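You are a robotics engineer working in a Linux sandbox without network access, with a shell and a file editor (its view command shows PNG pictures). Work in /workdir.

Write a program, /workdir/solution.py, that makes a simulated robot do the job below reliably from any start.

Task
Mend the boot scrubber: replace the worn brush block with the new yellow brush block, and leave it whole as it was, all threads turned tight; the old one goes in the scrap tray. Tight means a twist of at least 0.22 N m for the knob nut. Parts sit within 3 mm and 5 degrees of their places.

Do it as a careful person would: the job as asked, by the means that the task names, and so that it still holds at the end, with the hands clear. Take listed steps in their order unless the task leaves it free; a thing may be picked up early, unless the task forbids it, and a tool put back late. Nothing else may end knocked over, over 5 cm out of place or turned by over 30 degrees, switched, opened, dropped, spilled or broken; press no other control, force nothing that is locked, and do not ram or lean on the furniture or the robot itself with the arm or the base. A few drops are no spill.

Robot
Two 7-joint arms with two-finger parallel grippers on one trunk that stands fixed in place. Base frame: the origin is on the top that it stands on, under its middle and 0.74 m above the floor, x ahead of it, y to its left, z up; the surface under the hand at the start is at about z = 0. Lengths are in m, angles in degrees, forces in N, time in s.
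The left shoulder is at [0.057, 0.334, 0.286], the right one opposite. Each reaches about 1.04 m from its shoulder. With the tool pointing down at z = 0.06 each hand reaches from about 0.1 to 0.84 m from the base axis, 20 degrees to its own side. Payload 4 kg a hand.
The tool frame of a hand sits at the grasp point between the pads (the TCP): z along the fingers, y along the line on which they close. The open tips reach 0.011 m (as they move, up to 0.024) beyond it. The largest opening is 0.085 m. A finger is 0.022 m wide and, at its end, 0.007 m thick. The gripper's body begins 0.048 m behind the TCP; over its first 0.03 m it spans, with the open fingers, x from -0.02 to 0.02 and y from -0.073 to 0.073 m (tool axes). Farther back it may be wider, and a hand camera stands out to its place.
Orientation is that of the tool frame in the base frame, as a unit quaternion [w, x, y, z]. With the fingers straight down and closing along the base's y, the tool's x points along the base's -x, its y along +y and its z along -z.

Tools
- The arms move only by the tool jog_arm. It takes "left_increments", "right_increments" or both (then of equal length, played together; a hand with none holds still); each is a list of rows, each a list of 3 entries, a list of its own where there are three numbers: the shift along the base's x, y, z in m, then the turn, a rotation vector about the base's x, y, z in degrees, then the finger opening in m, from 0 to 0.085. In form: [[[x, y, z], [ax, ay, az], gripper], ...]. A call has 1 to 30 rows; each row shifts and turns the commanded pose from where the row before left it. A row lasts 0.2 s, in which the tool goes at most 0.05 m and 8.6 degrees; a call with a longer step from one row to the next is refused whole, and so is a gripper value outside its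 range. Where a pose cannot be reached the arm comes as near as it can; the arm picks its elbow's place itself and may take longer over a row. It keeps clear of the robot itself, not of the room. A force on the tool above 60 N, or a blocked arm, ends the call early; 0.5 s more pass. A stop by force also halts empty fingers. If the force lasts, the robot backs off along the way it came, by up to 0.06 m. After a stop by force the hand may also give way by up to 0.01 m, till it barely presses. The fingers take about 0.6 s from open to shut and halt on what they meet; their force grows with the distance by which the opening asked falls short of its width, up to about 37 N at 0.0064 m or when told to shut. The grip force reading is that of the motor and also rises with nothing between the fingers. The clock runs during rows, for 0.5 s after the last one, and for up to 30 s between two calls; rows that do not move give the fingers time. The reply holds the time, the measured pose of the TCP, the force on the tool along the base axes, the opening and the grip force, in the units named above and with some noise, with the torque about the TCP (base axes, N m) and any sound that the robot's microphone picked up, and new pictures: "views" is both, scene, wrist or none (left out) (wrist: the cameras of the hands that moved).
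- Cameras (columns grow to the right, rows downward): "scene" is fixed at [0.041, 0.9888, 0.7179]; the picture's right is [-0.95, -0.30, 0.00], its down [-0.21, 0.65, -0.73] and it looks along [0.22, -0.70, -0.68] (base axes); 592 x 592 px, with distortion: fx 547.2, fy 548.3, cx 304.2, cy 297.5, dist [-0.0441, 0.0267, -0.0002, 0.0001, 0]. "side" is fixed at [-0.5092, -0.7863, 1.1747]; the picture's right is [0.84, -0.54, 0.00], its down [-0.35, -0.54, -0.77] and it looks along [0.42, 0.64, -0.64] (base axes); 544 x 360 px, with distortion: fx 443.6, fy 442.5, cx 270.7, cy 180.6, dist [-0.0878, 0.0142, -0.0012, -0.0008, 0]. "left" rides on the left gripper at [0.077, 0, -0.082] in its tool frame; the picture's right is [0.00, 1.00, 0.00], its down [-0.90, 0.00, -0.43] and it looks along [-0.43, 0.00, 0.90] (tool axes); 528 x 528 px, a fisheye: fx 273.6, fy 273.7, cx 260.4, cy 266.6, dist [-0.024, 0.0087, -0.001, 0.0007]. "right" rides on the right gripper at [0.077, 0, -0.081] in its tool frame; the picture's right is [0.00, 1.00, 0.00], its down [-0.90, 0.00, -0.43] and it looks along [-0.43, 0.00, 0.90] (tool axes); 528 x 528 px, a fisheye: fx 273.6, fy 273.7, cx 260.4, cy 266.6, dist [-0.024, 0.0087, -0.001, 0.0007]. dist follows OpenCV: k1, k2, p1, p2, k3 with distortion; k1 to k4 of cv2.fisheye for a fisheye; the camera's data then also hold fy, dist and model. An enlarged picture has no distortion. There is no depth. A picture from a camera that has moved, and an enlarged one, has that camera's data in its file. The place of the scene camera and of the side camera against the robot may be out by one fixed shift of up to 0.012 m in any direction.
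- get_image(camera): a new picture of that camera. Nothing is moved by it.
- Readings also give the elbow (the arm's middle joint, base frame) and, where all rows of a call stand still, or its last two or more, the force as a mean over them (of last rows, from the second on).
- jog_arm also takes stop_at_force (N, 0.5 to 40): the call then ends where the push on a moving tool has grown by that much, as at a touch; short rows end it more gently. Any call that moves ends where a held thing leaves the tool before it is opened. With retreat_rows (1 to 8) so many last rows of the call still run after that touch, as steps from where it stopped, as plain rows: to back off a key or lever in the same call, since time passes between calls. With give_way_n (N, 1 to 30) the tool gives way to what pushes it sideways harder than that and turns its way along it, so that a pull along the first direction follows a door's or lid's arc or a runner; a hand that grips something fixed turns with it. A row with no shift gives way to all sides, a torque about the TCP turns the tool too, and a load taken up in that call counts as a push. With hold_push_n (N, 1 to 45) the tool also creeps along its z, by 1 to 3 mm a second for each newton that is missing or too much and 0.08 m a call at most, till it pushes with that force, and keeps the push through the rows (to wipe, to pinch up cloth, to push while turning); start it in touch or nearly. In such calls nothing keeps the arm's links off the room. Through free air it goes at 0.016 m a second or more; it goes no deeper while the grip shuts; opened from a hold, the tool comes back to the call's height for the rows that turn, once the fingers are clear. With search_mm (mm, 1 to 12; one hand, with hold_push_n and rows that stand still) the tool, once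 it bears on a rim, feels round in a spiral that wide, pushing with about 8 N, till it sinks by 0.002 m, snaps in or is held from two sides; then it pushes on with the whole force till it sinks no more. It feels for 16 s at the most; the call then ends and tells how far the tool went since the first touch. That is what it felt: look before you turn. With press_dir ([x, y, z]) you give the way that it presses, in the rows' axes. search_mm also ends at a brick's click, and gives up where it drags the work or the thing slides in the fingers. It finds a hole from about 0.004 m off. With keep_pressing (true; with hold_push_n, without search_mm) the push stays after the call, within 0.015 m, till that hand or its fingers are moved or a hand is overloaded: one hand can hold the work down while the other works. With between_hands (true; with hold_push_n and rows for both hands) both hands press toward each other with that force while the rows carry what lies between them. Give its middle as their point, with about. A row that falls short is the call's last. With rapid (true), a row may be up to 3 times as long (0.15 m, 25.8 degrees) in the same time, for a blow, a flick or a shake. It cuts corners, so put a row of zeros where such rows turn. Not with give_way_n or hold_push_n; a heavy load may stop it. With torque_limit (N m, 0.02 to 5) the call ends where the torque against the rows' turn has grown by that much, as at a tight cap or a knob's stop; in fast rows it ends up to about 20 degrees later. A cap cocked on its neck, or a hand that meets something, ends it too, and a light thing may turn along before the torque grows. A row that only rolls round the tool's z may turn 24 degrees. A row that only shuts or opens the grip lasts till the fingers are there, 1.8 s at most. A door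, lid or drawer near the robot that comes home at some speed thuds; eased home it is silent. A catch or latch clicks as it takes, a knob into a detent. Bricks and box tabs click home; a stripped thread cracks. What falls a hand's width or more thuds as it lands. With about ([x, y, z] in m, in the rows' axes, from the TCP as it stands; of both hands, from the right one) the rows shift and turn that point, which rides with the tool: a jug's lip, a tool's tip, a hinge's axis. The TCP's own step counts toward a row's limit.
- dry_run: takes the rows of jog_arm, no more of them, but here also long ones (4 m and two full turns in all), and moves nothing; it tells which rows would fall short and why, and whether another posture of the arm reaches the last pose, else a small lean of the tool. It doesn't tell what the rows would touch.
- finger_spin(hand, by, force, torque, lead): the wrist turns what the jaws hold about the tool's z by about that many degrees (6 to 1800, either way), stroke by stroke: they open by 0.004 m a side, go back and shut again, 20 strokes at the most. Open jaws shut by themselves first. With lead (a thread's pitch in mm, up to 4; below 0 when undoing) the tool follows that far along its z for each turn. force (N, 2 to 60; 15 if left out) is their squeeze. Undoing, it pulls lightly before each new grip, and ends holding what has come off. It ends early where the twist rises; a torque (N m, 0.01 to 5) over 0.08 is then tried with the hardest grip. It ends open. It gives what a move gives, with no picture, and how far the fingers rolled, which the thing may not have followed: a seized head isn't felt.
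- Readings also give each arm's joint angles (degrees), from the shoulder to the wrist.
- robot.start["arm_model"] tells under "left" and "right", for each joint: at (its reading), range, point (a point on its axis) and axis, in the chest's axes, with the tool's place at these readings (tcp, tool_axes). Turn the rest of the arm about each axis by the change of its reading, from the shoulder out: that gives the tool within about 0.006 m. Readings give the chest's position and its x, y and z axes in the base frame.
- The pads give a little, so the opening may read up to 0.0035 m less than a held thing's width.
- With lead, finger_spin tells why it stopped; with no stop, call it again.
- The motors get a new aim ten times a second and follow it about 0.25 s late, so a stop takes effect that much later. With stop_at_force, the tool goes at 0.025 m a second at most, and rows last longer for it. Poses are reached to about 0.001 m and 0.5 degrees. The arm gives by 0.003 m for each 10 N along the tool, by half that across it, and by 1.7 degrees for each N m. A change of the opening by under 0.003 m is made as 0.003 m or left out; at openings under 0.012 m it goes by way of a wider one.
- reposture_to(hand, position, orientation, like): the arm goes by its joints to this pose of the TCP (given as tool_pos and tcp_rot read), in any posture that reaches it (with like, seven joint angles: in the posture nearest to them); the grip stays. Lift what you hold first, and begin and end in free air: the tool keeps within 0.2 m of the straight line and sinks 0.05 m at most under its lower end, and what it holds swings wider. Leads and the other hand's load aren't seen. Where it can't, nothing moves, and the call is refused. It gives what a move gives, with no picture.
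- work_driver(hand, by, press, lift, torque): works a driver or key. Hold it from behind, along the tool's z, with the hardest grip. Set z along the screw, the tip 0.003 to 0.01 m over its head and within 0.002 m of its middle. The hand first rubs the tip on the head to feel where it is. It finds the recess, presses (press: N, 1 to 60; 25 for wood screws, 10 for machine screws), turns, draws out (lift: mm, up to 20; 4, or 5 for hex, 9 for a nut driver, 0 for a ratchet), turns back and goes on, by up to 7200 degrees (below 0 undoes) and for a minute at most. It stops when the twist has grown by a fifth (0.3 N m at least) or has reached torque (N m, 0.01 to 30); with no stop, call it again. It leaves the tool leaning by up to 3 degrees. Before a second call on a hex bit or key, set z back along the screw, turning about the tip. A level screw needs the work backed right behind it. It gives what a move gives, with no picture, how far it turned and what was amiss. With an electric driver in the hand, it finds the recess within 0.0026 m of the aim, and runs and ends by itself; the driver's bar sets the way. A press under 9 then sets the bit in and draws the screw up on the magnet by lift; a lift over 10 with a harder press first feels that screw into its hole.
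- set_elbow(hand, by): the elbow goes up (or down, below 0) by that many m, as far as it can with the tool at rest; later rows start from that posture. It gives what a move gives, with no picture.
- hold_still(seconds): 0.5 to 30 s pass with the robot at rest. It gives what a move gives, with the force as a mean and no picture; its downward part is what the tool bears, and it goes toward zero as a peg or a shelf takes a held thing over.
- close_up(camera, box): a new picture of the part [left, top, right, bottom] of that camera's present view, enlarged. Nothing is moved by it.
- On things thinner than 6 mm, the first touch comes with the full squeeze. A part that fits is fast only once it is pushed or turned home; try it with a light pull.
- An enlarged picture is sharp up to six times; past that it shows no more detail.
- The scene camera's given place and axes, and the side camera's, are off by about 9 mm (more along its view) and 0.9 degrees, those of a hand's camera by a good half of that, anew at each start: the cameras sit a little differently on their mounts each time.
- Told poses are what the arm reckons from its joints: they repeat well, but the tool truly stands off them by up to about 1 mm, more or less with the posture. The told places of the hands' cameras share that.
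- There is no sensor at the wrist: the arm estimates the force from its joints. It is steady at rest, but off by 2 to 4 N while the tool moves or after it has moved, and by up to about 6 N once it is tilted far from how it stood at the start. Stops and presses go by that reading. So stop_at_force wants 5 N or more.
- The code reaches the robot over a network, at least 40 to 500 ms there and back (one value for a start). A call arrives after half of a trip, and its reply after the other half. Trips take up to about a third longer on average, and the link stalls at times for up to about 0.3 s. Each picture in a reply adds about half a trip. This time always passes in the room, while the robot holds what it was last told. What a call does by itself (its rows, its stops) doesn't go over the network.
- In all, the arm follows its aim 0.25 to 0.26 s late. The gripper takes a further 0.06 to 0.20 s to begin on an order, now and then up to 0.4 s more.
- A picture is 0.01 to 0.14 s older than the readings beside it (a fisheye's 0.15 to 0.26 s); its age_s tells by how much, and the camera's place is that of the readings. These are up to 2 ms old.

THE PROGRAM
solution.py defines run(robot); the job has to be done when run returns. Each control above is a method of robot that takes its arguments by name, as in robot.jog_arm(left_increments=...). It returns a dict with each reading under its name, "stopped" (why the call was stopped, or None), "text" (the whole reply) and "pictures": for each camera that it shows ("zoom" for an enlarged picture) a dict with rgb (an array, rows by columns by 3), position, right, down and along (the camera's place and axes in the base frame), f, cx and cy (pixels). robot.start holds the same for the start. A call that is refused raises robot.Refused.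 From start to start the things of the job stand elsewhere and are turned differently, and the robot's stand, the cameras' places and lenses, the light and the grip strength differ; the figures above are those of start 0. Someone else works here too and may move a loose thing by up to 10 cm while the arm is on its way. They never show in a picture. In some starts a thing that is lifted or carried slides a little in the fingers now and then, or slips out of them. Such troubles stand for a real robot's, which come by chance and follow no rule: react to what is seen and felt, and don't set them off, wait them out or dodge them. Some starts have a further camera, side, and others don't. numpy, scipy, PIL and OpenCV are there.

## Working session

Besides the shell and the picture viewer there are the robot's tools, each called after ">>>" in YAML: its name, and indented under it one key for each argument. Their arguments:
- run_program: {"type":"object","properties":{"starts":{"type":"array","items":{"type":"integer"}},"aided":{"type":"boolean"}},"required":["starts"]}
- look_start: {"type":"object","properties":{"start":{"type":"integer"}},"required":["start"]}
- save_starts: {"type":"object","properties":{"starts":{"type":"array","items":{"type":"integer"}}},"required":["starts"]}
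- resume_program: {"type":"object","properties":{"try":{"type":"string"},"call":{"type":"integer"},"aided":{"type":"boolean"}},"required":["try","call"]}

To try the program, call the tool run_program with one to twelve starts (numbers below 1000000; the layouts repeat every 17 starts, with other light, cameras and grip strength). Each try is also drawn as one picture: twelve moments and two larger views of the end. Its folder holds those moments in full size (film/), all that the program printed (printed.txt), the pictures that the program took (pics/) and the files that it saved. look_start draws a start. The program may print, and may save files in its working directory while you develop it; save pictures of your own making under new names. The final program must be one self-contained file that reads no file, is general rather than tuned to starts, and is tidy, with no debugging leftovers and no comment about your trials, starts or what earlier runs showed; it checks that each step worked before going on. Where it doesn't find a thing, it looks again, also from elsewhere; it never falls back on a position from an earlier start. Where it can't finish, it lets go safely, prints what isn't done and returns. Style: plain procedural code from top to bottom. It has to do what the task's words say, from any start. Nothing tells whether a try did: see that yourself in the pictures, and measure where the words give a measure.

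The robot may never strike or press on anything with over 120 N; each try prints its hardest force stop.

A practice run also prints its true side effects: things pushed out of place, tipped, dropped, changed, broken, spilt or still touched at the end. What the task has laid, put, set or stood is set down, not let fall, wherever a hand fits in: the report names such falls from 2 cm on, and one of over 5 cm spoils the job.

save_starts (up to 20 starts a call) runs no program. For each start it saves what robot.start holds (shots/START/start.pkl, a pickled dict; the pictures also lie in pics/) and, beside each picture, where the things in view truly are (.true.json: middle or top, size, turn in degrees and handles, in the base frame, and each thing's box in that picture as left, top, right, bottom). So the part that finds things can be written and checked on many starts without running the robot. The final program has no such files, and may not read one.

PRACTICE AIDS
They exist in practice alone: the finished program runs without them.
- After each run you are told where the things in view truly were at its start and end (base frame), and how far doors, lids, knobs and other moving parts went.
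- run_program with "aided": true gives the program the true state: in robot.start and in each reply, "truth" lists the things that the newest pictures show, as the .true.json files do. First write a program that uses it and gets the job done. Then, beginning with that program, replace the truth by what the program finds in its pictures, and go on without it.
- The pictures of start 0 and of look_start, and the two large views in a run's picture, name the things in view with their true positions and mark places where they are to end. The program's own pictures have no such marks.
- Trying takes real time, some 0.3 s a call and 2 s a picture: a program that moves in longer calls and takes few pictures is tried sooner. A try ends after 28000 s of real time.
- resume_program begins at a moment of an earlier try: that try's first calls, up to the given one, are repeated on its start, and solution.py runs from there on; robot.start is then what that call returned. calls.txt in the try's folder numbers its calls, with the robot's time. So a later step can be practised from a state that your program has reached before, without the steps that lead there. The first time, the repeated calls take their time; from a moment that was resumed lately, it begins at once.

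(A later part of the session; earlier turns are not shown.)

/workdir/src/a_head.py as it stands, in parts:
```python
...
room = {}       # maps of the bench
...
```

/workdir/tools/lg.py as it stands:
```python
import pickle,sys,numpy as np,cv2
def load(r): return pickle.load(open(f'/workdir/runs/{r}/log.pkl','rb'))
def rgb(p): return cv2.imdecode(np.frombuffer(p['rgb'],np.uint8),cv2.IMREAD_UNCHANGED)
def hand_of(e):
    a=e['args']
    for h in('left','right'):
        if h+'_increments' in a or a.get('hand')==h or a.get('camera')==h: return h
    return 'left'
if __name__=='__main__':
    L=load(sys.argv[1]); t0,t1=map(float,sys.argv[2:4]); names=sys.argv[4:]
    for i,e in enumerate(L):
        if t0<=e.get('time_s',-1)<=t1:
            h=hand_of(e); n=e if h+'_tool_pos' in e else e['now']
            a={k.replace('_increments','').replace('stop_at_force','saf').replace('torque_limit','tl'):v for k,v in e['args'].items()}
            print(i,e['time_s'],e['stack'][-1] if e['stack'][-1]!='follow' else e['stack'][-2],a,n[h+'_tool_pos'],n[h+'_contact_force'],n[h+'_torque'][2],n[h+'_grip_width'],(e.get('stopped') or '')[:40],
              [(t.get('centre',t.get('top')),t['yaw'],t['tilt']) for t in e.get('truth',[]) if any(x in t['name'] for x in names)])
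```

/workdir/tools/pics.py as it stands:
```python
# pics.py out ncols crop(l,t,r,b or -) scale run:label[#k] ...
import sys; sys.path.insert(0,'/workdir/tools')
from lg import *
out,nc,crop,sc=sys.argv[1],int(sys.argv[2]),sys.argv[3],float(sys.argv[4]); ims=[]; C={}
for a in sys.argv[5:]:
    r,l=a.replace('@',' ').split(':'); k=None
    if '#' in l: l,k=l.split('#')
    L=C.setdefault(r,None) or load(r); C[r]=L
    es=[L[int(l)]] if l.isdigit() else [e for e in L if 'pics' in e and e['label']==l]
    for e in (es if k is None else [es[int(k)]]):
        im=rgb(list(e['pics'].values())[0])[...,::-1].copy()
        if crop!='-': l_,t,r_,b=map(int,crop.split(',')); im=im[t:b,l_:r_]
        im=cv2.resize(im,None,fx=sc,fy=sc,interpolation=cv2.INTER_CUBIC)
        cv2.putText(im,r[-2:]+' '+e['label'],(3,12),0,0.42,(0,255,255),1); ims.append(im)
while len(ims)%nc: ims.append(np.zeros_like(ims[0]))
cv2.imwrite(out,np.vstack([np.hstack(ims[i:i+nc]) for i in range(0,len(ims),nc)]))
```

>>> run_program:
  starts: [34,35,36,37,38,39,41,42,45,47,48,49]
  aided: true

```text
start 34: the program ran to its end; ended at 1208 s after 595 calls; force stops 0; side effects: none; picture: runs/008_start34/film.png
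truly, at the start (base frame, m): scrubber base middle [0.254, 0.218, 0.021], turned -91.0 degrees; yellow brush block middle [0.293, 0.217, 0.029], turned -91.0 degrees; yellow brush block middle [0.173, -0.063, 0.022], turned -10.0 degrees; clamp frame middle [0.254, 0.218, 0.048], turned -91.0 degrees; knob nut middle [0.256, 0.34, 0.045], turned -91.0 degrees; knob nut middle [0.252, 0.096, 0.045], turned -91.0 degrees; worn brush block middle [0.215, 0.219, 0.029], turned -91.0 degrees; scrap tray top [0.21, 0.595, 0.004], turned -90.0 degrees; leaflet middle [0.544, 0.233, 0.133], turned -94.0 degrees; scrap tray middle [0.21, 0.595, 0.018], turned -90.0 degrees
truly, at the end (base frame, m): scrubber base middle [0.254, 0.218, 0.021], turned -91.0 degrees; yellow brush block middle [0.293, 0.217, 0.029], turned -91.0 degrees; yellow brush block middle [0.215, 0.219, 0.029], turned 89.0 degrees; clamp frame middle [0.254, 0.218, 0.048], turned -91.0 degrees; knob nut middle [0.256, 0.34, 0.045], turned 175.0 degrees; knob nut middle [0.252, 0.096, 0.045], turned 36.0 degrees; worn brush block middle [0.209, 0.598, 0.026], turned 90.0 degrees; scrap tray top [0.21, 0.595, 0.004], turned -90.0 degrees; scrap tray middle [0.21, 0.595, 0.018], turned -90.0 degrees
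The scrubber is mended.

start 35: the program ran to its end; ended at 1268 s after 548 calls; force stops 0; side effects: none; picture: runs/008_start35/film.png
truly, at the start (base frame, m): scrubber base middle [0.361, 0.063, 0.021], turned 167.0 degrees; yellow brush block middle [0.352, 0.025, 0.029], turned 167.0 degrees; yellow brush block middle [0.058, 0.153, 0.022], turned 94.0 degrees; clamp frame middle [0.361, 0.063, 0.048], turned 167.0 degrees; knob nut middle [0.479, 0.035, 0.045], turned 167.0 degrees; knob nut middle [0.242, 0.091, 0.045], turned 167.0 degrees; worn brush block middle [0.37, 0.101, 0.029], turned 167.0 degrees; scrap tray top [0.745, 0.09, 0.004], turned 180.0 degrees; leaflet middle [0.368, -0.216, 0.133], turned 169.0 degrees; scrap tray middle [0.745, 0.09, 0.018], turned 180.0 degrees
truly, at the end (base frame, m): scrubber base middle [0.36, 0.064, 0.021], turned 166.0 degrees; yellow brush block middle [0.351, 0.027, 0.029], turned 166.0 degrees; yellow brush block middle [0.369, 0.102, 0.029], turned -14.0 degrees; clamp frame middle [0.361, 0.065, 0.048], turned 166.0 degrees; knob nut middle [0.479, 0.035, 0.045], turned 133.0 degrees; knob nut middle [0.242, 0.093, 0.045], turned -110.0 degrees; worn brush block middle [0.746, 0.09, 0.026], turned 180.0 degrees; scrap tray top [0.745, 0.09, 0.004], turned 180.0 degrees; recorder lid middle [0.075, -0.77, 0.021], turned 0.0 degrees; leaflet middle [0.38, -0.536, 0.133], turned 0.0 degrees; recorder case middle [0.35, -0.922, 0.025], turned 0.0 degrees; cell board middle [0.085, -0.935, 0.011], turned 0.0 degrees
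The scrubber is mended.

start 36: the program ran to its end; ended at 1128 s after 537 calls; force stops 0; side effects: none; picture: runs/008_start36/film.png
truly, at the start (base frame, m): scrubber base middle [0.292, 0.323, 0.021], turned -114.0 degrees; yellow brush block middle [0.327, 0.307, 0.029], turned -114.0 degrees; yellow brush block middle [0.175, -0.046, 0.022], turned 147.0 degrees; clamp frame middle [0.292, 0.323, 0.048], turned -114.0 degrees; knob nut middle [0.342, 0.435, 0.045], turned -114.0 degrees; knob nut middle [0.242, 0.212, 0.045], turned -114.0 degrees; worn brush block middle [0.256, 0.339, 0.029], turned -114.0 degrees; scrap tray top [0.26, 0.645, 0.004], turned -90.0 degrees; leaflet middle [0.612, 0.243, 0.133], turned -87.0 degrees; scrap tray middle [0.26, 0.645, 0.018], turned -90.0 degrees; repair log book middle [0.32, -0.285, 0.009], turned -93.0 degrees
truly, at the end (base frame, m): scrubber base middle [0.292, 0.323, 0.021], turned -114.0 degrees; yellow brush block middle [0.327, 0.307, 0.029], turned -114.0 degrees; yellow brush block middle [0.257, 0.339, 0.029], turned -114.0 degrees; clamp frame middle [0.292, 0.324, 0.048], turned -114.0 degrees; knob nut middle [0.342, 0.435, 0.045], turned -177.0 degrees; knob nut middle [0.242, 0.212, 0.045], turned -113.0 degrees; worn brush block middle [0.26, 0.645, 0.026], turned -90.0 degrees; scrap tray top [0.26, 0.645, 0.004], turned -90.0 degrees; scrap tray middle [0.26, 0.645, 0.018], turned -90.0 degrees
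The scrubber is mended.

start 37: the program ran to its end; ended at 1042 s after 543 calls; force stops 0; side effects: none; picture: runs/008_start37/film.png
truly, at the start (base frame, m): scrubber base middle [0.259, 0.257, 0.021], turned -108.0 degrees; yellow brush block middle [0.296, 0.245, 0.029], turned -108.0 degrees; yellow brush block middle [0.257, -0.105, 0.022], turned 90.0 degrees; clamp frame middle [0.259, 0.257, 0.048], turned -108.0 degrees; knob nut middle [0.296, 0.373, 0.045], turned -108.0 degrees; knob nut middle [0.221, 0.141, 0.045], turned -108.0 degrees; worn brush block middle [0.222, 0.269, 0.029], turned -108.0 degrees; scrap tray top [0.26, 0.595, 0.004], turned -90.0 degrees; leaflet middle [0.58, 0.323, 0.133], turned -85.0 degrees; scrap tray middle [0.26, 0.595, 0.018], turned -90.0 degrees
truly, at the end (base frame, m): scrubber base middle [0.259, 0.257, 0.021], turned -108.0 degrees; yellow brush block middle [0.296, 0.245, 0.029], turned -108.0 degrees; yellow brush block middle [0.222, 0.268, 0.029], turned 72.0 degrees; clamp frame middle [0.258, 0.257, 0.048], turned -108.0 degrees; knob nut middle [0.296, 0.373, 0.045], turned -89.0 degrees; knob nut middle [0.221, 0.141, 0.045], turned -123.0 degrees; worn brush block middle [0.258, 0.597, 0.026], turned 89.0 degrees; scrap tray top [0.26, 0.595, 0.004], turned -90.0 degrees; scrap tray middle [0.26, 0.595, 0.018], turned -90.0 degrees
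The scrubber is mended.

start 38: the program ran to its end; ended at 1161 s after 568 calls; force stops 0; side effects: none; picture: runs/008_start38/film.png
truly, at the start (base frame, m): scrubber base middle [0.308, -0.101, 0.021], turned -149.0 degrees; yellow brush block middle [0.328, -0.134, 0.029], turned -149.0 degrees; yellow brush block middle [0.37, -0.357, 0.022], turned -134.0 degrees; clamp frame middle [0.308, -0.101, 0.048], turned -149.0 degrees; knob nut middle [0.413, -0.038, 0.045], turned -149.0 degrees; knob nut middle [0.203, -0.164, 0.045], turned -149.0 degrees; worn brush block middle [0.288, -0.068, 0.029], turned -149.0 degrees; scrap tray top [0.31, 0.345, 0.004], turned -90.0 degrees; leaflet middle [0.628, 0.012, 0.133], turned -89.0 degrees; repair log book middle [0.37, -0.585, 0.009], turned -93.0 degrees; scrap tray middle [0.31, 0.345, 0.018], turned -90.0 degrees
truly, at the end (base frame, m): scrubber base middle [0.308, -0.101, 0.021], turned -149.0 degrees; yellow brush block middle [0.327, -0.134, 0.029], turned -149.0 degrees; yellow brush block middle [0.288, -0.067, 0.029], turned -149.0 degrees; clamp frame middle [0.308, -0.1, 0.048], turned -149.0 degrees; knob nut middle [0.412, -0.038, 0.045], turned -140.0 degrees; knob nut middle [0.203, -0.163, 0.045], turned -26.0 degrees; worn brush block middle [0.31, 0.351, 0.026], turned -90.0 degrees; scrap tray top [0.31, 0.345, 0.004], turned -90.0 degrees; repair log book middle [0.37, -0.585, 0.009], turned -93.0 degrees
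The scrubber is mended.

start 39: the program ran to its end; ended at 1070 s after 542 calls; force stops 0; side effects: none; picture: runs/008_start39/film.png
truly, at the start (base frame, m): scrubber base middle [0.452, 0.074, 0.021], turned 175.0 degrees; yellow brush block middle [0.448, 0.035, 0.029], turned 175.0 degrees; yellow brush block middle [0.12, 0.125, 0.022], turned -129.0 degrees; clamp frame middle [0.452, 0.074, 0.048], turned 175.0 degrees; knob nut middle [0.573, 0.063, 0.045], turned 175.0 degrees; knob nut middle [0.33, 0.084, 0.045], turned 175.0 degrees; worn brush block middle [0.455, 0.113, 0.029], turned 175.0 degrees; scrap tray top [0.745, 0.09, 0.004], turned 180.0 degrees; leaflet middle [0.372, -0.17, 0.133], turned 180.0 degrees; scrap tray middle [0.745, 0.09, 0.018], turned 180.0 degrees
truly, at the end (base frame, m): scrubber base middle [0.451, 0.074, 0.021], turned 175.0 degrees; yellow brush block middle [0.448, 0.036, 0.029], turned 175.0 degrees; yellow brush block middle [0.454, 0.113, 0.029], turned 175.0 degrees; clamp frame middle [0.452, 0.075, 0.048], turned 174.0 degrees; knob nut middle [0.573, 0.063, 0.045], turned 146.0 degrees; knob nut middle [0.33, 0.086, 0.045], turned -74.0 degrees; worn brush block middle [0.746, 0.09, 0.026], turned 180.0 degrees; scrap tray top [0.745, 0.09, 0.004], turned 180.0 degrees; recorder lid middle [0.075, -0.77, 0.021], turned 0.0 degrees; leaflet middle [0.38, -0.536, 0.133], turned 0.0 degrees; recorder case middle [0.35, -0.922, 0.025], turned 0.0 degrees; cell board middle [0.085, -0.935, 0.011], turned 0.0 degrees
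The scrubber is mended.

start 41: the program ran to its end; ended at 1046 s after 596 calls; force stops 0; side effects: none; picture: runs/008_start41/film.png
truly, at the start (base frame, m): scrubber base middle [0.192, -0.09, 0.021], turned -101.0 degrees; yellow brush block middle [0.23, -0.098, 0.029], turned -101.0 degrees; yellow brush block middle [0.253, -0.403, 0.022], turned -17.0 degrees; clamp frame middle [0.192, -0.09, 0.048], turned -101.0 degrees; knob nut middle [0.215, 0.029, 0.045], turned -101.0 degrees; knob nut middle [0.168, -0.21, 0.045], turned -101.0 degrees; worn brush block middle [0.153, -0.083, 0.029], turned -101.0 degrees; scrap tray top [0.21, 0.245, 0.004], turned -90.0 degrees; leaflet middle [0.52, -0.062, 0.133], turned -83.0 degrees; scrap tray middle [0.21, 0.245, 0.018], turned -90.0 degrees
truly, at the end (base frame, m): scrubber base middle [0.191, -0.09, 0.021], turned -101.0 degrees; yellow brush block middle [0.229, -0.098, 0.029], turned -101.0 degrees; yellow brush block middle [0.153, -0.083, 0.029], turned 79.0 degrees; clamp frame middle [0.191, -0.091, 0.048], turned -101.0 degrees; knob nut middle [0.215, 0.029, 0.045], turned -161.0 degrees; knob nut middle [0.168, -0.21, 0.045], turned -101.0 degrees; worn brush block middle [0.208, 0.249, 0.026], turned -90.0 degrees; scrap tray top [0.21, 0.245, 0.004], turned -90.0 degrees; repair log book middle [0.27, -0.685, 0.009], turned -93.0 degrees
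The scrubber is mended.

start 42: the program ran to its end; ended at 731 s after 316 calls; force stops 0; side effects: scrubber brush is still touched; picture: runs/008_start42/film.png
truly, at the start (base frame, m): scrubber base middle [0.184, -0.064, 0.021], turned -74.0 degrees; yellow brush block middle [0.222, -0.053, 0.029], turned -74.0 degrees; yellow brush block middle [0.219, -0.405, 0.022], turned -141.0 degrees; clamp frame middle [0.184, -0.064, 0.048], turned -74.0 degrees; knob nut middle [0.151, 0.053, 0.045], turned -74.0 degrees; knob nut middle [0.218, -0.181, 0.045], turned -74.0 degrees; worn brush block middle [0.147, -0.075, 0.029], turned -74.0 degrees; scrap tray top [0.26, 0.295, 0.004], turned -90.0 degrees; leaflet middle [0.555, -0.201, 0.133], turned -94.0 degrees
truly, at the end (base frame, m): scrubber base middle [0.184, -0.064, 0.021], turned -74.0 degrees; yellow brush block middle [0.222, -0.053, 0.029], turned -74.0 degrees; yellow brush block middle [0.147, -0.074, 0.253], turned -74.0 degrees; clamp frame middle [0.481, 0.199, 0.023], turned -74.0 degrees; knob nut middle [0.301, 0.081, 0.016], turned -59.0 degrees; knob nut middle [0.261, -0.261, 0.016], turned 45.0 degrees; worn brush block middle [0.264, 0.294, 0.026], turned -89.0 degrees; scrap tray top [0.26, 0.295, 0.004], turned -90.0 degrees
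Not done: fit the new block; fit the frame; screw on the second nut; screw on the first nut; tighten the second nut; tighten the first nut; check the

start 45: the program ran to its end; ended at 70 s after 22 calls; force stops 0; side effects: none; picture: runs/008_start45/film.png
truly, at the start (base frame, m): scrubber base middle [0.256, 0.32, 0.021], turned -66.0 degrees; yellow brush block middle [0.292, 0.335, 0.029], turned -66.0 degrees; yellow brush block middle [0.126, -0.016, 0.022], turned 71.0 degrees; clamp frame middle [0.256, 0.32, 0.048], turned -66.0 degrees; knob nut middle [0.207, 0.432, 0.045], turned -66.0 degrees; knob nut middle [0.304, 0.208, 0.045], turned -66.0 degrees; worn brush block middle [0.22, 0.304, 0.029], turned -66.0 degrees; scrap tray top [0.31, 0.645, 0.004], turned -90.0 degrees; leaflet middle [0.541, 0.361, 0.133], turned -88.0 degrees; scrap tray middle [0.31, 0.645, 0.018], turned -90.0 degrees; repair log book middle [0.37, -0.285, 0.009], turned -93.0 degrees
truly, at the end (base frame, m): scrubber base middle [0.256, 0.32, 0.021], turned -66.0 degrees; yellow brush block middle [0.292, 0.335, 0.029], turned -66.0 degrees; yellow brush block middle [0.126, -0.016, 0.022], turned 71.0 degrees; clamp frame middle [0.256, 0.32, 0.048], turned -66.0 degrees; knob nut middle [0.207, 0.432, 0.045], turned -66.0 degrees; knob nut middle [0.304, 0.208, 0.045], turned -66.0 degrees; worn brush block middle [0.22, 0.304, 0.029], turned -66.0 degrees; scrap tray top [0.31, 0.645, 0.004], turned -90.0 degrees; scrap tray middle [0.31, 0.645, 0.018], turned -90.0 degrees
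Not done: take off the first nut; take off the second nut; take off the frame; scrap the worn block; fit the new block; fit the frame; screw on the se

start 47: the program ran to its end; ended at 1241 s after 560 calls; force stops 0; side effects: none; picture: runs/008_start47/film.png
truly, at the start (base frame, m): scrubber base middle [0.403, 0.17, 0.021], turned 169.0 degrees; yellow brush block middle [0.396, 0.131, 0.029], turned 169.0 degrees; yellow brush block middle [0.11, -0.036, 0.022], turned -73.0 degrees; clamp frame middle [0.403, 0.17, 0.048], turned 169.0 degrees; knob nut middle [0.523, 0.147, 0.045], turned 169.0 degrees; knob nut middle [0.283, 0.192, 0.045], turned 169.0 degrees; worn brush block middle [0.41, 0.208, 0.029], turned 169.0 degrees; scrap tray top [0.745, 0.09, 0.004], turned 180.0 degrees; leaflet middle [0.48, -0.23, 0.133], turned -165.0 degrees
truly, at the end (base frame, m): scrubber base middle [0.403, 0.17, 0.021], turned 170.0 degrees; yellow brush block middle [0.396, 0.132, 0.029], turned 170.0 degrees; yellow brush block middle [0.411, 0.208, 0.029], turned -10.0 degrees; clamp frame middle [0.404, 0.17, 0.048], turned 169.0 degrees; knob nut middle [0.523, 0.148, 0.045], turned 151.0 degrees; knob nut middle [0.283, 0.192, 0.045], turned 167.0 degrees; worn brush block middle [0.747, 0.091, 0.026], turned 180.0 degrees; scrap tray top [0.745, 0.09, 0.004], turned -180.0 degrees; recorder lid middle [0.075, -0.77, 0.021], turned 0.0 degrees; leaflet middle [0.38, -0.536, 0.133], turned 0.0 degrees; recorder case middle [0.35, -0.922, 0.025], turned 0.0 degrees; cell board middle [0.085, -0.935, 0.011], turned 0.0 degrees
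The scrubber is mended.

start 48: the program ran to its end; ended at 1374 s after 673 calls; force stops 0; side effects: none; picture: runs/008_start48/film.png
truly, at the start (base frame, m): scrubber base middle [0.211, 0.129, 0.021], turned -97.0 degrees; yellow brush block middle [0.25, 0.124, 0.029], turned -97.0 degrees; yellow brush block middle [0.169, -0.142, 0.022], turned 40.0 degrees; clamp frame middle [0.211, 0.129, 0.048], turned -97.0 degrees; knob nut middle [0.227, 0.25, 0.045], turned -97.0 degrees; knob nut middle [0.196, 0.008, 0.045], turned -97.0 degrees; worn brush block middle [0.173, 0.134, 0.029], turned -97.0 degrees; scrap tray top [0.21, 0.545, 0.004], turned -90.0 degrees; leaflet middle [0.505, 0.24, 0.133], turned -78.0 degrees; scrap tray middle [0.21, 0.545, 0.018], turned -90.0 degrees
truly, at the end (base frame, m): scrubber base middle [0.211, 0.129, 0.021], turned -97.0 degrees; yellow brush block middle [0.25, 0.124, 0.029], turned -97.0 degrees; yellow brush block middle [0.173, 0.133, 0.029], turned 83.0 degrees; clamp frame middle [0.211, 0.129, 0.048], turned -97.0 degrees; knob nut middle [0.226, 0.25, 0.045], turned -121.0 degrees; knob nut middle [0.197, 0.008, 0.045], turned 102.0 degrees; worn brush block middle [0.213, 0.545, 0.026], turned 90.0 degrees; scrap tray top [0.21, 0.545, 0.004], turned -90.0 degrees; scrap tray middle [0.21, 0.545, 0.018], turned -90.0 degrees
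The scrubber is mended.

start 49: the program ran to its end; ended at 899 s after 431 calls; force stops 0; side effects: none; picture: runs/008_start49/film.png
truly, at the start (base frame, m): scrubber base middle [0.236, 0.276, 0.021], turned -89.0 degrees; yellow brush block middle [0.275, 0.277, 0.029], turned -89.0 degrees; yellow brush block middle [0.21, 0.004, 0.022], turned 158.0 degrees; clamp frame middle [0.236, 0.276, 0.048], turned -89.0 degrees; knob nut middle [0.233, 0.398, 0.045], turned -89.0 degrees; knob nut middle [0.239, 0.154, 0.045], turned -89.0 degrees; worn brush block middle [0.197, 0.275, 0.029], turned -89.0 degrees; scrap tray top [0.21, 0.645, 0.004], turned -90.0 degrees; scrap tray middle [0.21, 0.645, 0.018], turned -90.0 degrees; leaflet middle [0.512, 0.256, 0.133], turned -76.0 degrees
truly, at the end (base frame, m): scrubber base middle [0.236, 0.276, 0.021], turned -89.0 degrees; yellow brush block middle [0.275, 0.277, 0.029], turned -89.0 degrees; yellow brush block middle [0.198, 0.275, 0.029], turned 92.0 degrees; clamp frame middle [0.237, 0.277, 0.048], turned -89.0 degrees; knob nut middle [0.341, 0.501, 0.016], turned 4.0 degrees; knob nut middle [0.324, 0.055, 0.015], turned -108.0 degrees; worn brush block middle [0.209, 0.647, 0.026], turned 90.0 degrees; scrap tray top [0.21, 0.645, 0.004], turned -90.0 degrees; scrap tray middle [0.21, 0.645, 0.018], turned -90.0 degrees
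Not done: screw on the second nut; screw on the first nut; tighten the second nut; tighten the first nut; check the second nut
```

```bash
cd /workdir; for r in runs/008*; do echo "== $r"; grep -E "^At|Trace|Error" $r/out.txt | cut -c1-150 | uniq -f3 -c; done; cat runs/008_start45/out.txt | head -8; sed -n 1,200p runs/008_start36/out.txt | cut -c1-90 | paste - - | column -t -s$'\t'
```

```text
== runs/008_start34
      1 At 66 s: the first nut is not where it was.
      1 At 278 s: the second nut is not where it was.
== runs/008_start35
      1 At 92 s: the first nut is not where it was.
      1 At 301 s: the second nut is not where it was.
      1 At 852 s: the first nut has moved.
      1 At 881 s: the first nut is not where it was.
== runs/008_start36
      1 At 81 s: the first nut is not where it was.
      1 At 255 s: the second nut is not where it was.
== runs/008_start37
      1 At 79 s: the first nut is not where it was.
      1 At 235 s: the second nut is not where it was.
== runs/008_start38
      1 At 68 s: the first nut is not where it was.
      1 At 232 s: the second nut is not where it was.
== runs/008_start39
== runs/008_start41
      1 At 65 s: the first nut is not where it was.
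      1 At 226 s: the second nut is not where it was.
== runs/008_start42
      1 At 70 s: the first nut is not where it was.
      1 At 268 s: the second nut is not where it was.
      1 At 575 s: the left hand has no free way.
      1 At 650 s: the new block does not show clearly over the scrubber.
     10 At 708 s: the new block has slipped.
== runs/008_start45
      6 At 70 s: the left hand has no free way.
== runs/008_start47
      1 At 87 s: the first nut is not where it was.
      1 At 280 s: the second nut is not where it was.
== runs/008_start48
      1 At 68 s: the first nut is not where it was.
      1 At 268 s: the second nut is not where it was.
      1 At 564 s: the new block does not show clearly over the scrubber.
      1 At 759 s: the second nut does not go into its place.
== runs/008_start49
      1 At 76 s: the first nut is not where it was.
      1 At 357 s: the second nut is not where it was.
      1 At 621 s: the new block is not where it was.
      1 At 742 s: the second nut has slipped.
      5 At 775 s: the second nut is not where it was.
#19 55s search base True [0.8, 0.64]
#19 55s search tray True [0.47, 0.41]
#19 55s search new block True [0.0, 0.88]
At 70 s: the left hand has no free way.
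At 70 s: the left hand has no free way.
At 70 s: the left hand has no free way.
At 70 s: the left hand has no free way.
At 70 s: the left hand has no free way.bash: column: command not found
```

```bash
cd /workdir && cat > tools/o.sh <<'E'
# o.sh run t0 t1
awk -v a=$2 -v b=$3 '{t=$2+0; if(t>=a&&t<=b) print}' runs/$1/out.txt | sed -E 's/ +/ /g; s/\[ /[/g; s/see_load/SL/; s/reach_round/RR/; s/touch_down/TD/; s/ grip//; s/ pitch/ p/; s/True/T/; s/False/F/' | paste -sd'|' | fold -w 4000
E
for a in "008_start36 0 2000" "008_start42 500 720" "008_start48 520 860" "008_start49 700 800" "008_start35 800 900"; do echo "== $a"; bash tools/o.sh $a; done
```

```text
== 008_start36 0 2000
#19 60s search base T [0.76, 0.63]|#19 60s track tray F 0.29|#19 60s search tray T [0.29, 0.57]|#19 60s search new block T [0.0, 0.35]|At 81 s: the first nut is not where it was.|#31 99s RR first nut left [0.3, 0.01, -0.06]|#82 202s comes_off F|#89 215s comes_off T|#93 223s SL T q0.74 [-0.8 -0.2 37.9] p 1.8|#96 229s TD -0.4|At 255 s: the second nut is not where it was.|#117 293s RR second nut right [0.57, 0.1, 0.03]|#168 400s comes_off F|#175 412s comes_off T|#179 421s SL T q0.79 [0.3 -0. 38.6] p 1.4|#182 427s TD -1.1|#192 441s RR frame right [0.69, -4.08, -0.04]|#197 450s SL T q0.86 [0.1 0.6 54.1] p 0.4|#200 456s TD -1.5|#212 485s RR worn block left [0.27, 39.59, -22.0]|#219 503s TD -0.2|#231 529s RR new block right [0.31, -101.02, -0.02]|#237 540s SL F q0.0 [-0.3 0.2 24.8] p 0.6|#239 545s SL T q0.93 [-0.6 0.1 24.5] p 0.8|#241 547s SL T q0.93 [-0.6 0.1 24.6] p 0.8|#243 549s SL T q0.91 [-0.6 0.1 24.5] p 0.5|#246 555s TD 0.2|#256 570s RR frame right [0.52, 14.27, 0.03]|#262 578s SL T q0.88 [1. 0.5 54.2] p 0.8|#264 581s SL T q0.87 [1.2 0.5 54.7] p 0.2|#266 583s SL T q0.88 [1.3 0.5 54.8] p 0.6|#268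 585s SL T q0.87 [1.3 0.5 54.9] p 0.5|#271 592s TD -1.6|#281 606s RR second nut right [0.48, -10.24, 0.02]|#287 614s SL T q0.73 [0.4 0. 37.8] p 0.9|#289 616s SL T q0.76 [0.4 -0. 38. ] p 0.9|#291 618s SL T q0.73 [0.4 0. 38. ] p 0.0|#293 620s SL T q0.73 [0.4 0. 37.9] p 0.6|#296 626s TD -0.7|#306 639s RR second nut right [0.57, -0.16, -0.01]|#352 737s comes_off F|#364 766s RR first nut left [0.39, 0.84, 0.01]|#370 774s SL T q0.78 [1. -0.1 38.3] p 0.5|#372 776s SL T q0.74 [1. -0.1 38.3] p 0.6|#374 778s SL T q0.75 [1.1 -0.1 38.3] p 0.5|#376 780s SL T q0.77 [1.2 -0.2 38.6] p 0.0|#379 785s TD -0.4|#389 797s RR first nut left [0.3, -0.09, 0.04]|#435 896s comes_off F|#459 952s turn_tight first nut|#476 990s RR second nut right [0.57, -0.25, -0.0]|#489 1022s turn_tight second nut|#501 1054s RR first nut left [0.3, 0.02, 0.01]|#510 1065s turn_tight first nut|#522 1096s RR second nut right [0.57, -0.18, -0.05]|#529 1105s turn_tight second nut|The scrubber is mended.
== 008_start42 500 720
#218 502s RR worn block right [0.27, 35.2, -0.01]|#225 520s TD 0.0|#241 571s RR new block left [0.7, 108.19, -21.97]|At 575 s: the left hand has no free way.|#248 588s TD -0.4|#264 633s RR new block right [0.25, 40.44, -8.0]|#270 642s SL F q0.0 [1.4 0.1 26.8] p 0.7|#272 648s SL T q0.92 [1.5 0. 26.2] p 0.0|#274 650s track base F 0.29|#274 650s SL T q0.92 [1.4 0. 26.1] p 0.5|At 650 s: the new block does not show clearly over the scrubber.|#281 668s TD 0.5|#293 696s RR new block right [0.31, -33.37, -0.0]|At 708 s: the new block has slipped.|At 710 s: the new block has slipped.|At 713 s: the new block has slipped.|At 716 s: the new block has slipped.|At 718 s: the new block has slipped.
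== 008_start48 520 860
#235 546s RR new block left [0.51, -57.89, -7.98]|#241 554s SL F q0.0 [-2. -0.4 26.6] p 0.0|#243 560s SL F q0.0 [-2. -0.4 26.6] p 0.5|#245 564s track base F 0.27|#245 564s SL T q0.75 [-1.7 -0.1 26.7] p 0.8|At 564 s: the new block does not show clearly over the scrubber.|#251 577s TD -0.4|#267 621s RR new block left [0.56, 1.94, -8.01]|#273 630s SL F q0.0 [-1.9 -0.2 27. ] p 0.3|#275 635s SL T q0.87 [-1.9 -0.1 26.9] p 1.0|#277 637s SL T q0.71 [-1.9 -0.1 26.9] p 0.9|#279 639s SL T q0.84 [-1.9 -0.2 26.8] p 0.5|#282 644s TD 0.3|#295 676s RR frame right [0.45, -15.45, 0.02]|#301 687s SL T q0.88 [0.6 -0. 52.3] p 0.8|#303 690s SL T q0.88 [0.6 -0.1 52.3] p 0.5|#305 692s SL T q0.88 [0.7 -0.1 52.4] p 0.0|#307 693s SL T q0.87 [0.6 -0.1 52.2] p 0.3|#310 699s TD -0.3|#320 713s RR second nut right [0.42, 12.16, 0.05]|#326 722s SL T q0.67 [1.8 -0.1 38.6] p 0.9|#328 724s SL T q0.65 [1.7 -0.1 38.6] p 0.4|#330 726s SL T q0.66 [1.9 -0.1 38.4] p 0.8|#332 728s SL T q0.66 [2. -0.1 38.4] p 0.0|#335 733s TD 3.3|#337 735s SL T q0.72 [1.8 -0.1 38.5] p 0.6|#339 736s SL T q0.69 [1.8 -0.1 38.4] p 0.0|#341 738s SL T q0.62 [1.9 -0.1 38.5] p 0.7|#343 740s SL T q0.67 [1.9 -0.1 38.3] p 0.7|#346 745s TD 3.2|#348 747s SL T q0.69 [1.9 -0.1 38.5] p 0.7|#350 749s SL T q0.68 [1.7 -0.1 38.3] p 0.4|#352 750s SL T q0.64 [1.8 -0.1 38.3] p 0.0|#354 752s SL T q0.6 [1.8 -0.1 38.2] p 0.5|#357 757s TD 3.3|At 759 s: the second nut does not go into its place.|#362 765s SL T q0.7 [1.9 -0.1 38.2] p 0.1|#365 771s TD -1.8|#379 806s RR second nut left [0.45, -8.9, 0.05]|#385 815s SL T q0.66 [1.1 0.2 39.1] p 1.9|#387 817s SL T q0.71 [0.7 0.1 38.4] p 0.3|#389 819s SL T q0.75 [0.8 -0. 38.5] p 0.2|#391 821s SL T q0.77 [1. 0. 38.7] p 0.0|#394 826s TD -1.3|#407 858s RR second nut right [0.37, -7.46, -0.02]
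== 008_start49 700 800
#341 701s SL T q0.87 [0.3 0.3 52.5] p 0.5|#343 703s SL T q0.87 [0.8 0.3 53.5] p 0.4|#345 705s SL T q0.87 [1. 0.4 54.3] p 0.1|#347 706s SL T q0.87 [0.8 0.4 53.7] p 0.0|#350 711s TD 12.8|#352 712s SL T q0.88 [1.1 0.3 54.2] p 0.9|#354 714s SL T q0.88 [1.3 0.3 54.5] p 0.3|#356 716s SL T q0.87 [1.3 0.3 54.6] p 0.0|#358 717s SL T q0.87 [1.3 0.3 54.4] p 0.4|#361 723s TD -1.8|#371 736s RR second nut right [0.47, 3.6, -0.02]|At 742 s: the second nut has slipped.|#383 769s track second nut F 0.1|#383 769s track second nut F 0.09|#383 769s search second nut F [0.1, 0.09]|#385 772s track second nut F 0.25|#385 772s track second nut F 0.24|#385 772s search second nut F [0.25, 0.24]|At 775 s: the second nut is not where it was.|#393 797s track second nut F 0.1|#393 797s track second nut F 0.09|#393 797s search second nut F [0.1, 0.09]
== 008_start35 800 900
#354 839s comes_off F|#361 852s track first nut F 0.0|At 852 s: the first nut has moved.|#368 881s track first nut F 0.0|#368 881s search first nut T [0.0, 0.76]|At 881 s: the first nut is not where it was.
```

```bash
cd /workdir && python3 tools/lg.py 008_start49 735 746 nut | cut -c1-260; python3 tools/lg.py 008_start42 694 716 "yellow" | cut -c1-280;  python3 tools/lg.py 008_start48 726 735 nut frame base| cut -c1-330; python3 tools/pics.py view/a.png 4 - 0.9 008_start49:383 008_start49:385 008_start48:332 008_start48:245 008_start42:274 008_start49:347 008_start48:243
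python3 - <<'E'
import pickle,numpy as np,cv2
r=pickle.load(open('/workdir/runs/008_start45/room.pkl','rb'))
im=np.zeros((*r['bare'].shape,3),np.uint8); im[r['bench']]=70; im[r['bare']]=(140,180,210); im[r['to foreign']==0]//=2; im[r['to tall']==0]+=np.uint8([0,0,120]); im=im[::-1,::-1]
a=cv2.imread('/workdir/view/a.png'); a[480:480+305,1425:1900]=im[:,:475]; cv2.imwrite('/workdir/view/a.png',a)
E
```

```text
371 736.0 feel {'right': 7, 'saf': 9} [0.3201, 0.061, 0.0372] [1.8, -0.5, 0.4] 0.03 0.046  [([0.341, 0.501, 0.016], 4.0, 0), ([0.321, 0.06, 0.016], -109.0, 0)]
372 737.7 set_jaws {'right': 1} [0.3202, 0.061, 0.0373] [1.8, -0.5, 0.6] 0.03 0.0328  [([0.341, 0.501, 0.016], 4.0, 0), ([0.32, 0.06, 0.016], -108.0, 0)]
373 739.4 feel {'right': 5, 'saf': 14} [0.3201, 0.0617, 0.0593] [2.7, -1.7, -1.7] 0.0 0.0328  [([0.341, 0.501, 0.016], 4.0, 0), ([0.32, 0.061, 0.038], -108.0, 0)]
374 741.5 go {'right': 5} [0.3198, 0.0617, 0.1482] [2.8, -0.8, -1.7] -0.04 0.0 stopped in row 5 (right hand): the held  [([0.341, 0.501, 0.016], 4.0, 0), ([0.318, 0.06, 0.016], -107.0, 70)]
375 742.4 set_jaws {'right': 1} [0.3198, 0.0619, 0.1479] [2.8, -0.8, -1.5] -0.04 0.0  [([0.341, 0.501, 0.016], 4.0, 0), ([0.324, 0.055, 0.015], -108.0, 72)]
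376 743.4 set_jaws {'right': 1} [0.3198, 0.0618, 0.1478] [2.9, -0.8, -1.5] -0.04 0.0128  [([0.341, 0.501, 0.016], 4.0, 0), ([0.324, 0.055, 0.015], -108.0, 72)]
377 745.0 go {'right': 2} [0.3196, 0.0621, 0.1782] [0.9, -1.6, -2.0] -0.15 0.0128  [([0.341, 0.501, 0.016], 4.0, 0), ([0.324, 0.055, 0.015], -108.0, 72)]
293 695.7 feel {'right': 12, 'saf': 9} [0.3595, -0.4202, 0.0253] [-0.8, 0.3, -0.3] 0.13 0.0624  [([0.222, -0.053, 0.029], -74.0, 0), ([0.36, -0.42, 0.022], 129.0, 0)]
294 697.4 set_jaws {'right': 1} [0.3595, -0.4202, 0.0255] [0.4, 1.0, 1.0] 0.09 0.05  [([0.222, -0.053, 0.029], -74.0, 0), ([0.359, -0.42, 0.022], 130.0, 0)]
295 699.2 feel {'right': 5, 'saf': 14} [0.3593, -0.4206, 0.0479] [0.3, 1.4, -1.4] 0.11 0.05  [([0.222, -0.053, 0.029], -74.0, 0), ([0.359, -0.421, 0.044], 130.0, 0)]
296 700.9 go {'right': 3} [0.3585, -0.4202, 0.0925] [0.3, 1.3, 0.1] 0.02 0.05  [([0.222, -0.053, 0.029], -74.0, 0), ([0.358, -0.42, 0.089], 130.0, 0)]
297 707.8 go {'right': 28} [0.1472, -0.0739, 0.093] [0.8, 0.6, -0.2] 0.08 0.042  [([0.222, -0.053, 0.029], -74.0, 0), ([0.147, -0.074, 0.073], -74.0, 0)]
298 708.8 set_jaws {'right': 1} [0.1472, -0.074, 0.0926] [1.3, 0.6, 0.1] 0.09 0.042  [([0.222, -0.053, 0.029], -74.0, 0), ([0.147, -0.074, 0.073], -74.0, 0)]
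299 710.4 feel {'right': 4, 'saf': 14} [0.1476, -0.0745, 0.1128] [1.5, -0.1, -2.0] 0.15 0.042  [([0.222, -0.053, 0.029], -74.0, 0), ([0.147, -0.074, 0.093], -74.0, 0)]
300 711.4 set_jaws {'right': 1} [0.1475, -0.0745, 0.1126] [1.4, -0.1, -2.0] 0.16 0.042  [([0.222, -0.053, 0.029], -74.0, 0), ([0.147, -0.074, 0.093], -74.0, 0)]
301 713.0 feel {'right': 4, 'saf': 14} [0.1472, -0.0741, 0.1325] [1.1, 0.0, -0.7] 0.04 0.042  [([0.222, -0.053, 0.029], -74.0, 0), ([0.147, -0.074, 0.113], -74.0, 0)]
302 713.9 set_jaws {'right': 1} [0.1472, -0.0742, 0.1324] [1.1, 0.0, -0.8] 0.04 0.042  [([0.222, -0.053, 0.029], -74.0, 0), ([0.147, -0.074, 0.112], -74.0, 0)]
303 715.5 feel {'right': 4, 'saf': 14} [0.1473, -0.0745, 0.1529] [0.5, -0.6, -1.8] 0.18 0.042  [([0.222, -0.053, 0.029], -74.0, 0), ([0.148, -0.074, 0.133], -74.0, 0)]
329 726.0 steer {'right': 3} [0.1957, 0.0111, 0.0944] [1.6, -1.6, -0.1] 0.2 0.0332  [([0.212, 0.129, 0.021], -97.0, 0), ([0.211, 0.13, 0.048], -97.0, 0), ([0.341, 0.061, 0.016], -58.0, 0), ([0.196, 0.011, 0.074], -97.0, 1)]
331 727.8 steer {'right': 2} [0.1958, 0.0118, 0.0879] [0.7, 0.1, -0.1] 0.03 0.0332  [([0.212, 0.129, 0.021], -97.0, 0), ([0.211, 0.13, 0.048], -97.0, 0), ([0.341, 0.061, 0.016], -58.0, 0), ([0.196, 0.011, 0.067], -97.0, 0)]
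333 729.5 steer {'right': 2} [0.1958, 0.0114, 0.0834] [0.9, -0.8, -0.5] 0.05 0.0332  [([0.212, 0.129, 0.021], -97.0, 0), ([0.211, 0.13, 0.048], -97.0, 0), ([0.341, 0.061, 0.016], -58.0, 0), ([0.196, 0.011, 0.063], -97.0, 0)]
334 731.4 feel {'right': 10, 'saf': 9} [0.1956, 0.0126, 0.0779] [1.6, 0.5, -0.4] -0.12 0.0332 stopped in row 6 (right hand): the force [([0.212, 0.129, 0.021], -97.0, 0), ([0.211, 0.13, 0.048], -97.0, 0), ([0.341, 0.061, 0.016], -58.0, 0), ([0.196, 0.012, 0.057], -98.0, 0)]
335 732.8 feel {'right': 7, 'saf': 9} [0.1956, 0.0124, 0.0779] [1.1, 0.3, 0.6] -0.14 0.0332 stopped in row 3 (right hand): the force [([0.212, 0.129, 0.021], -97.0, 0), ([0.211, 0.13, 0.048], -97.0, 0), ([0.341, 0.061, 0.016], -58.0, 0), ([0.196, 0.012, 0.057], -98.0, 0)]
336 734.7 feel {'right': 6, 'saf': 14} [0.1953, 0.012, 0.1084] [1.7, 0.6, -1.5] -0.04 0.0332  [([0.212, 0.129, 0.021], -97.0, 0), ([0.211, 0.13, 0.048], -97.0, 0), ([0.341, 0.061, 0.016], -58.0, 0), ([0.196, 0.011, 0.088], -98.0, 0)]
```

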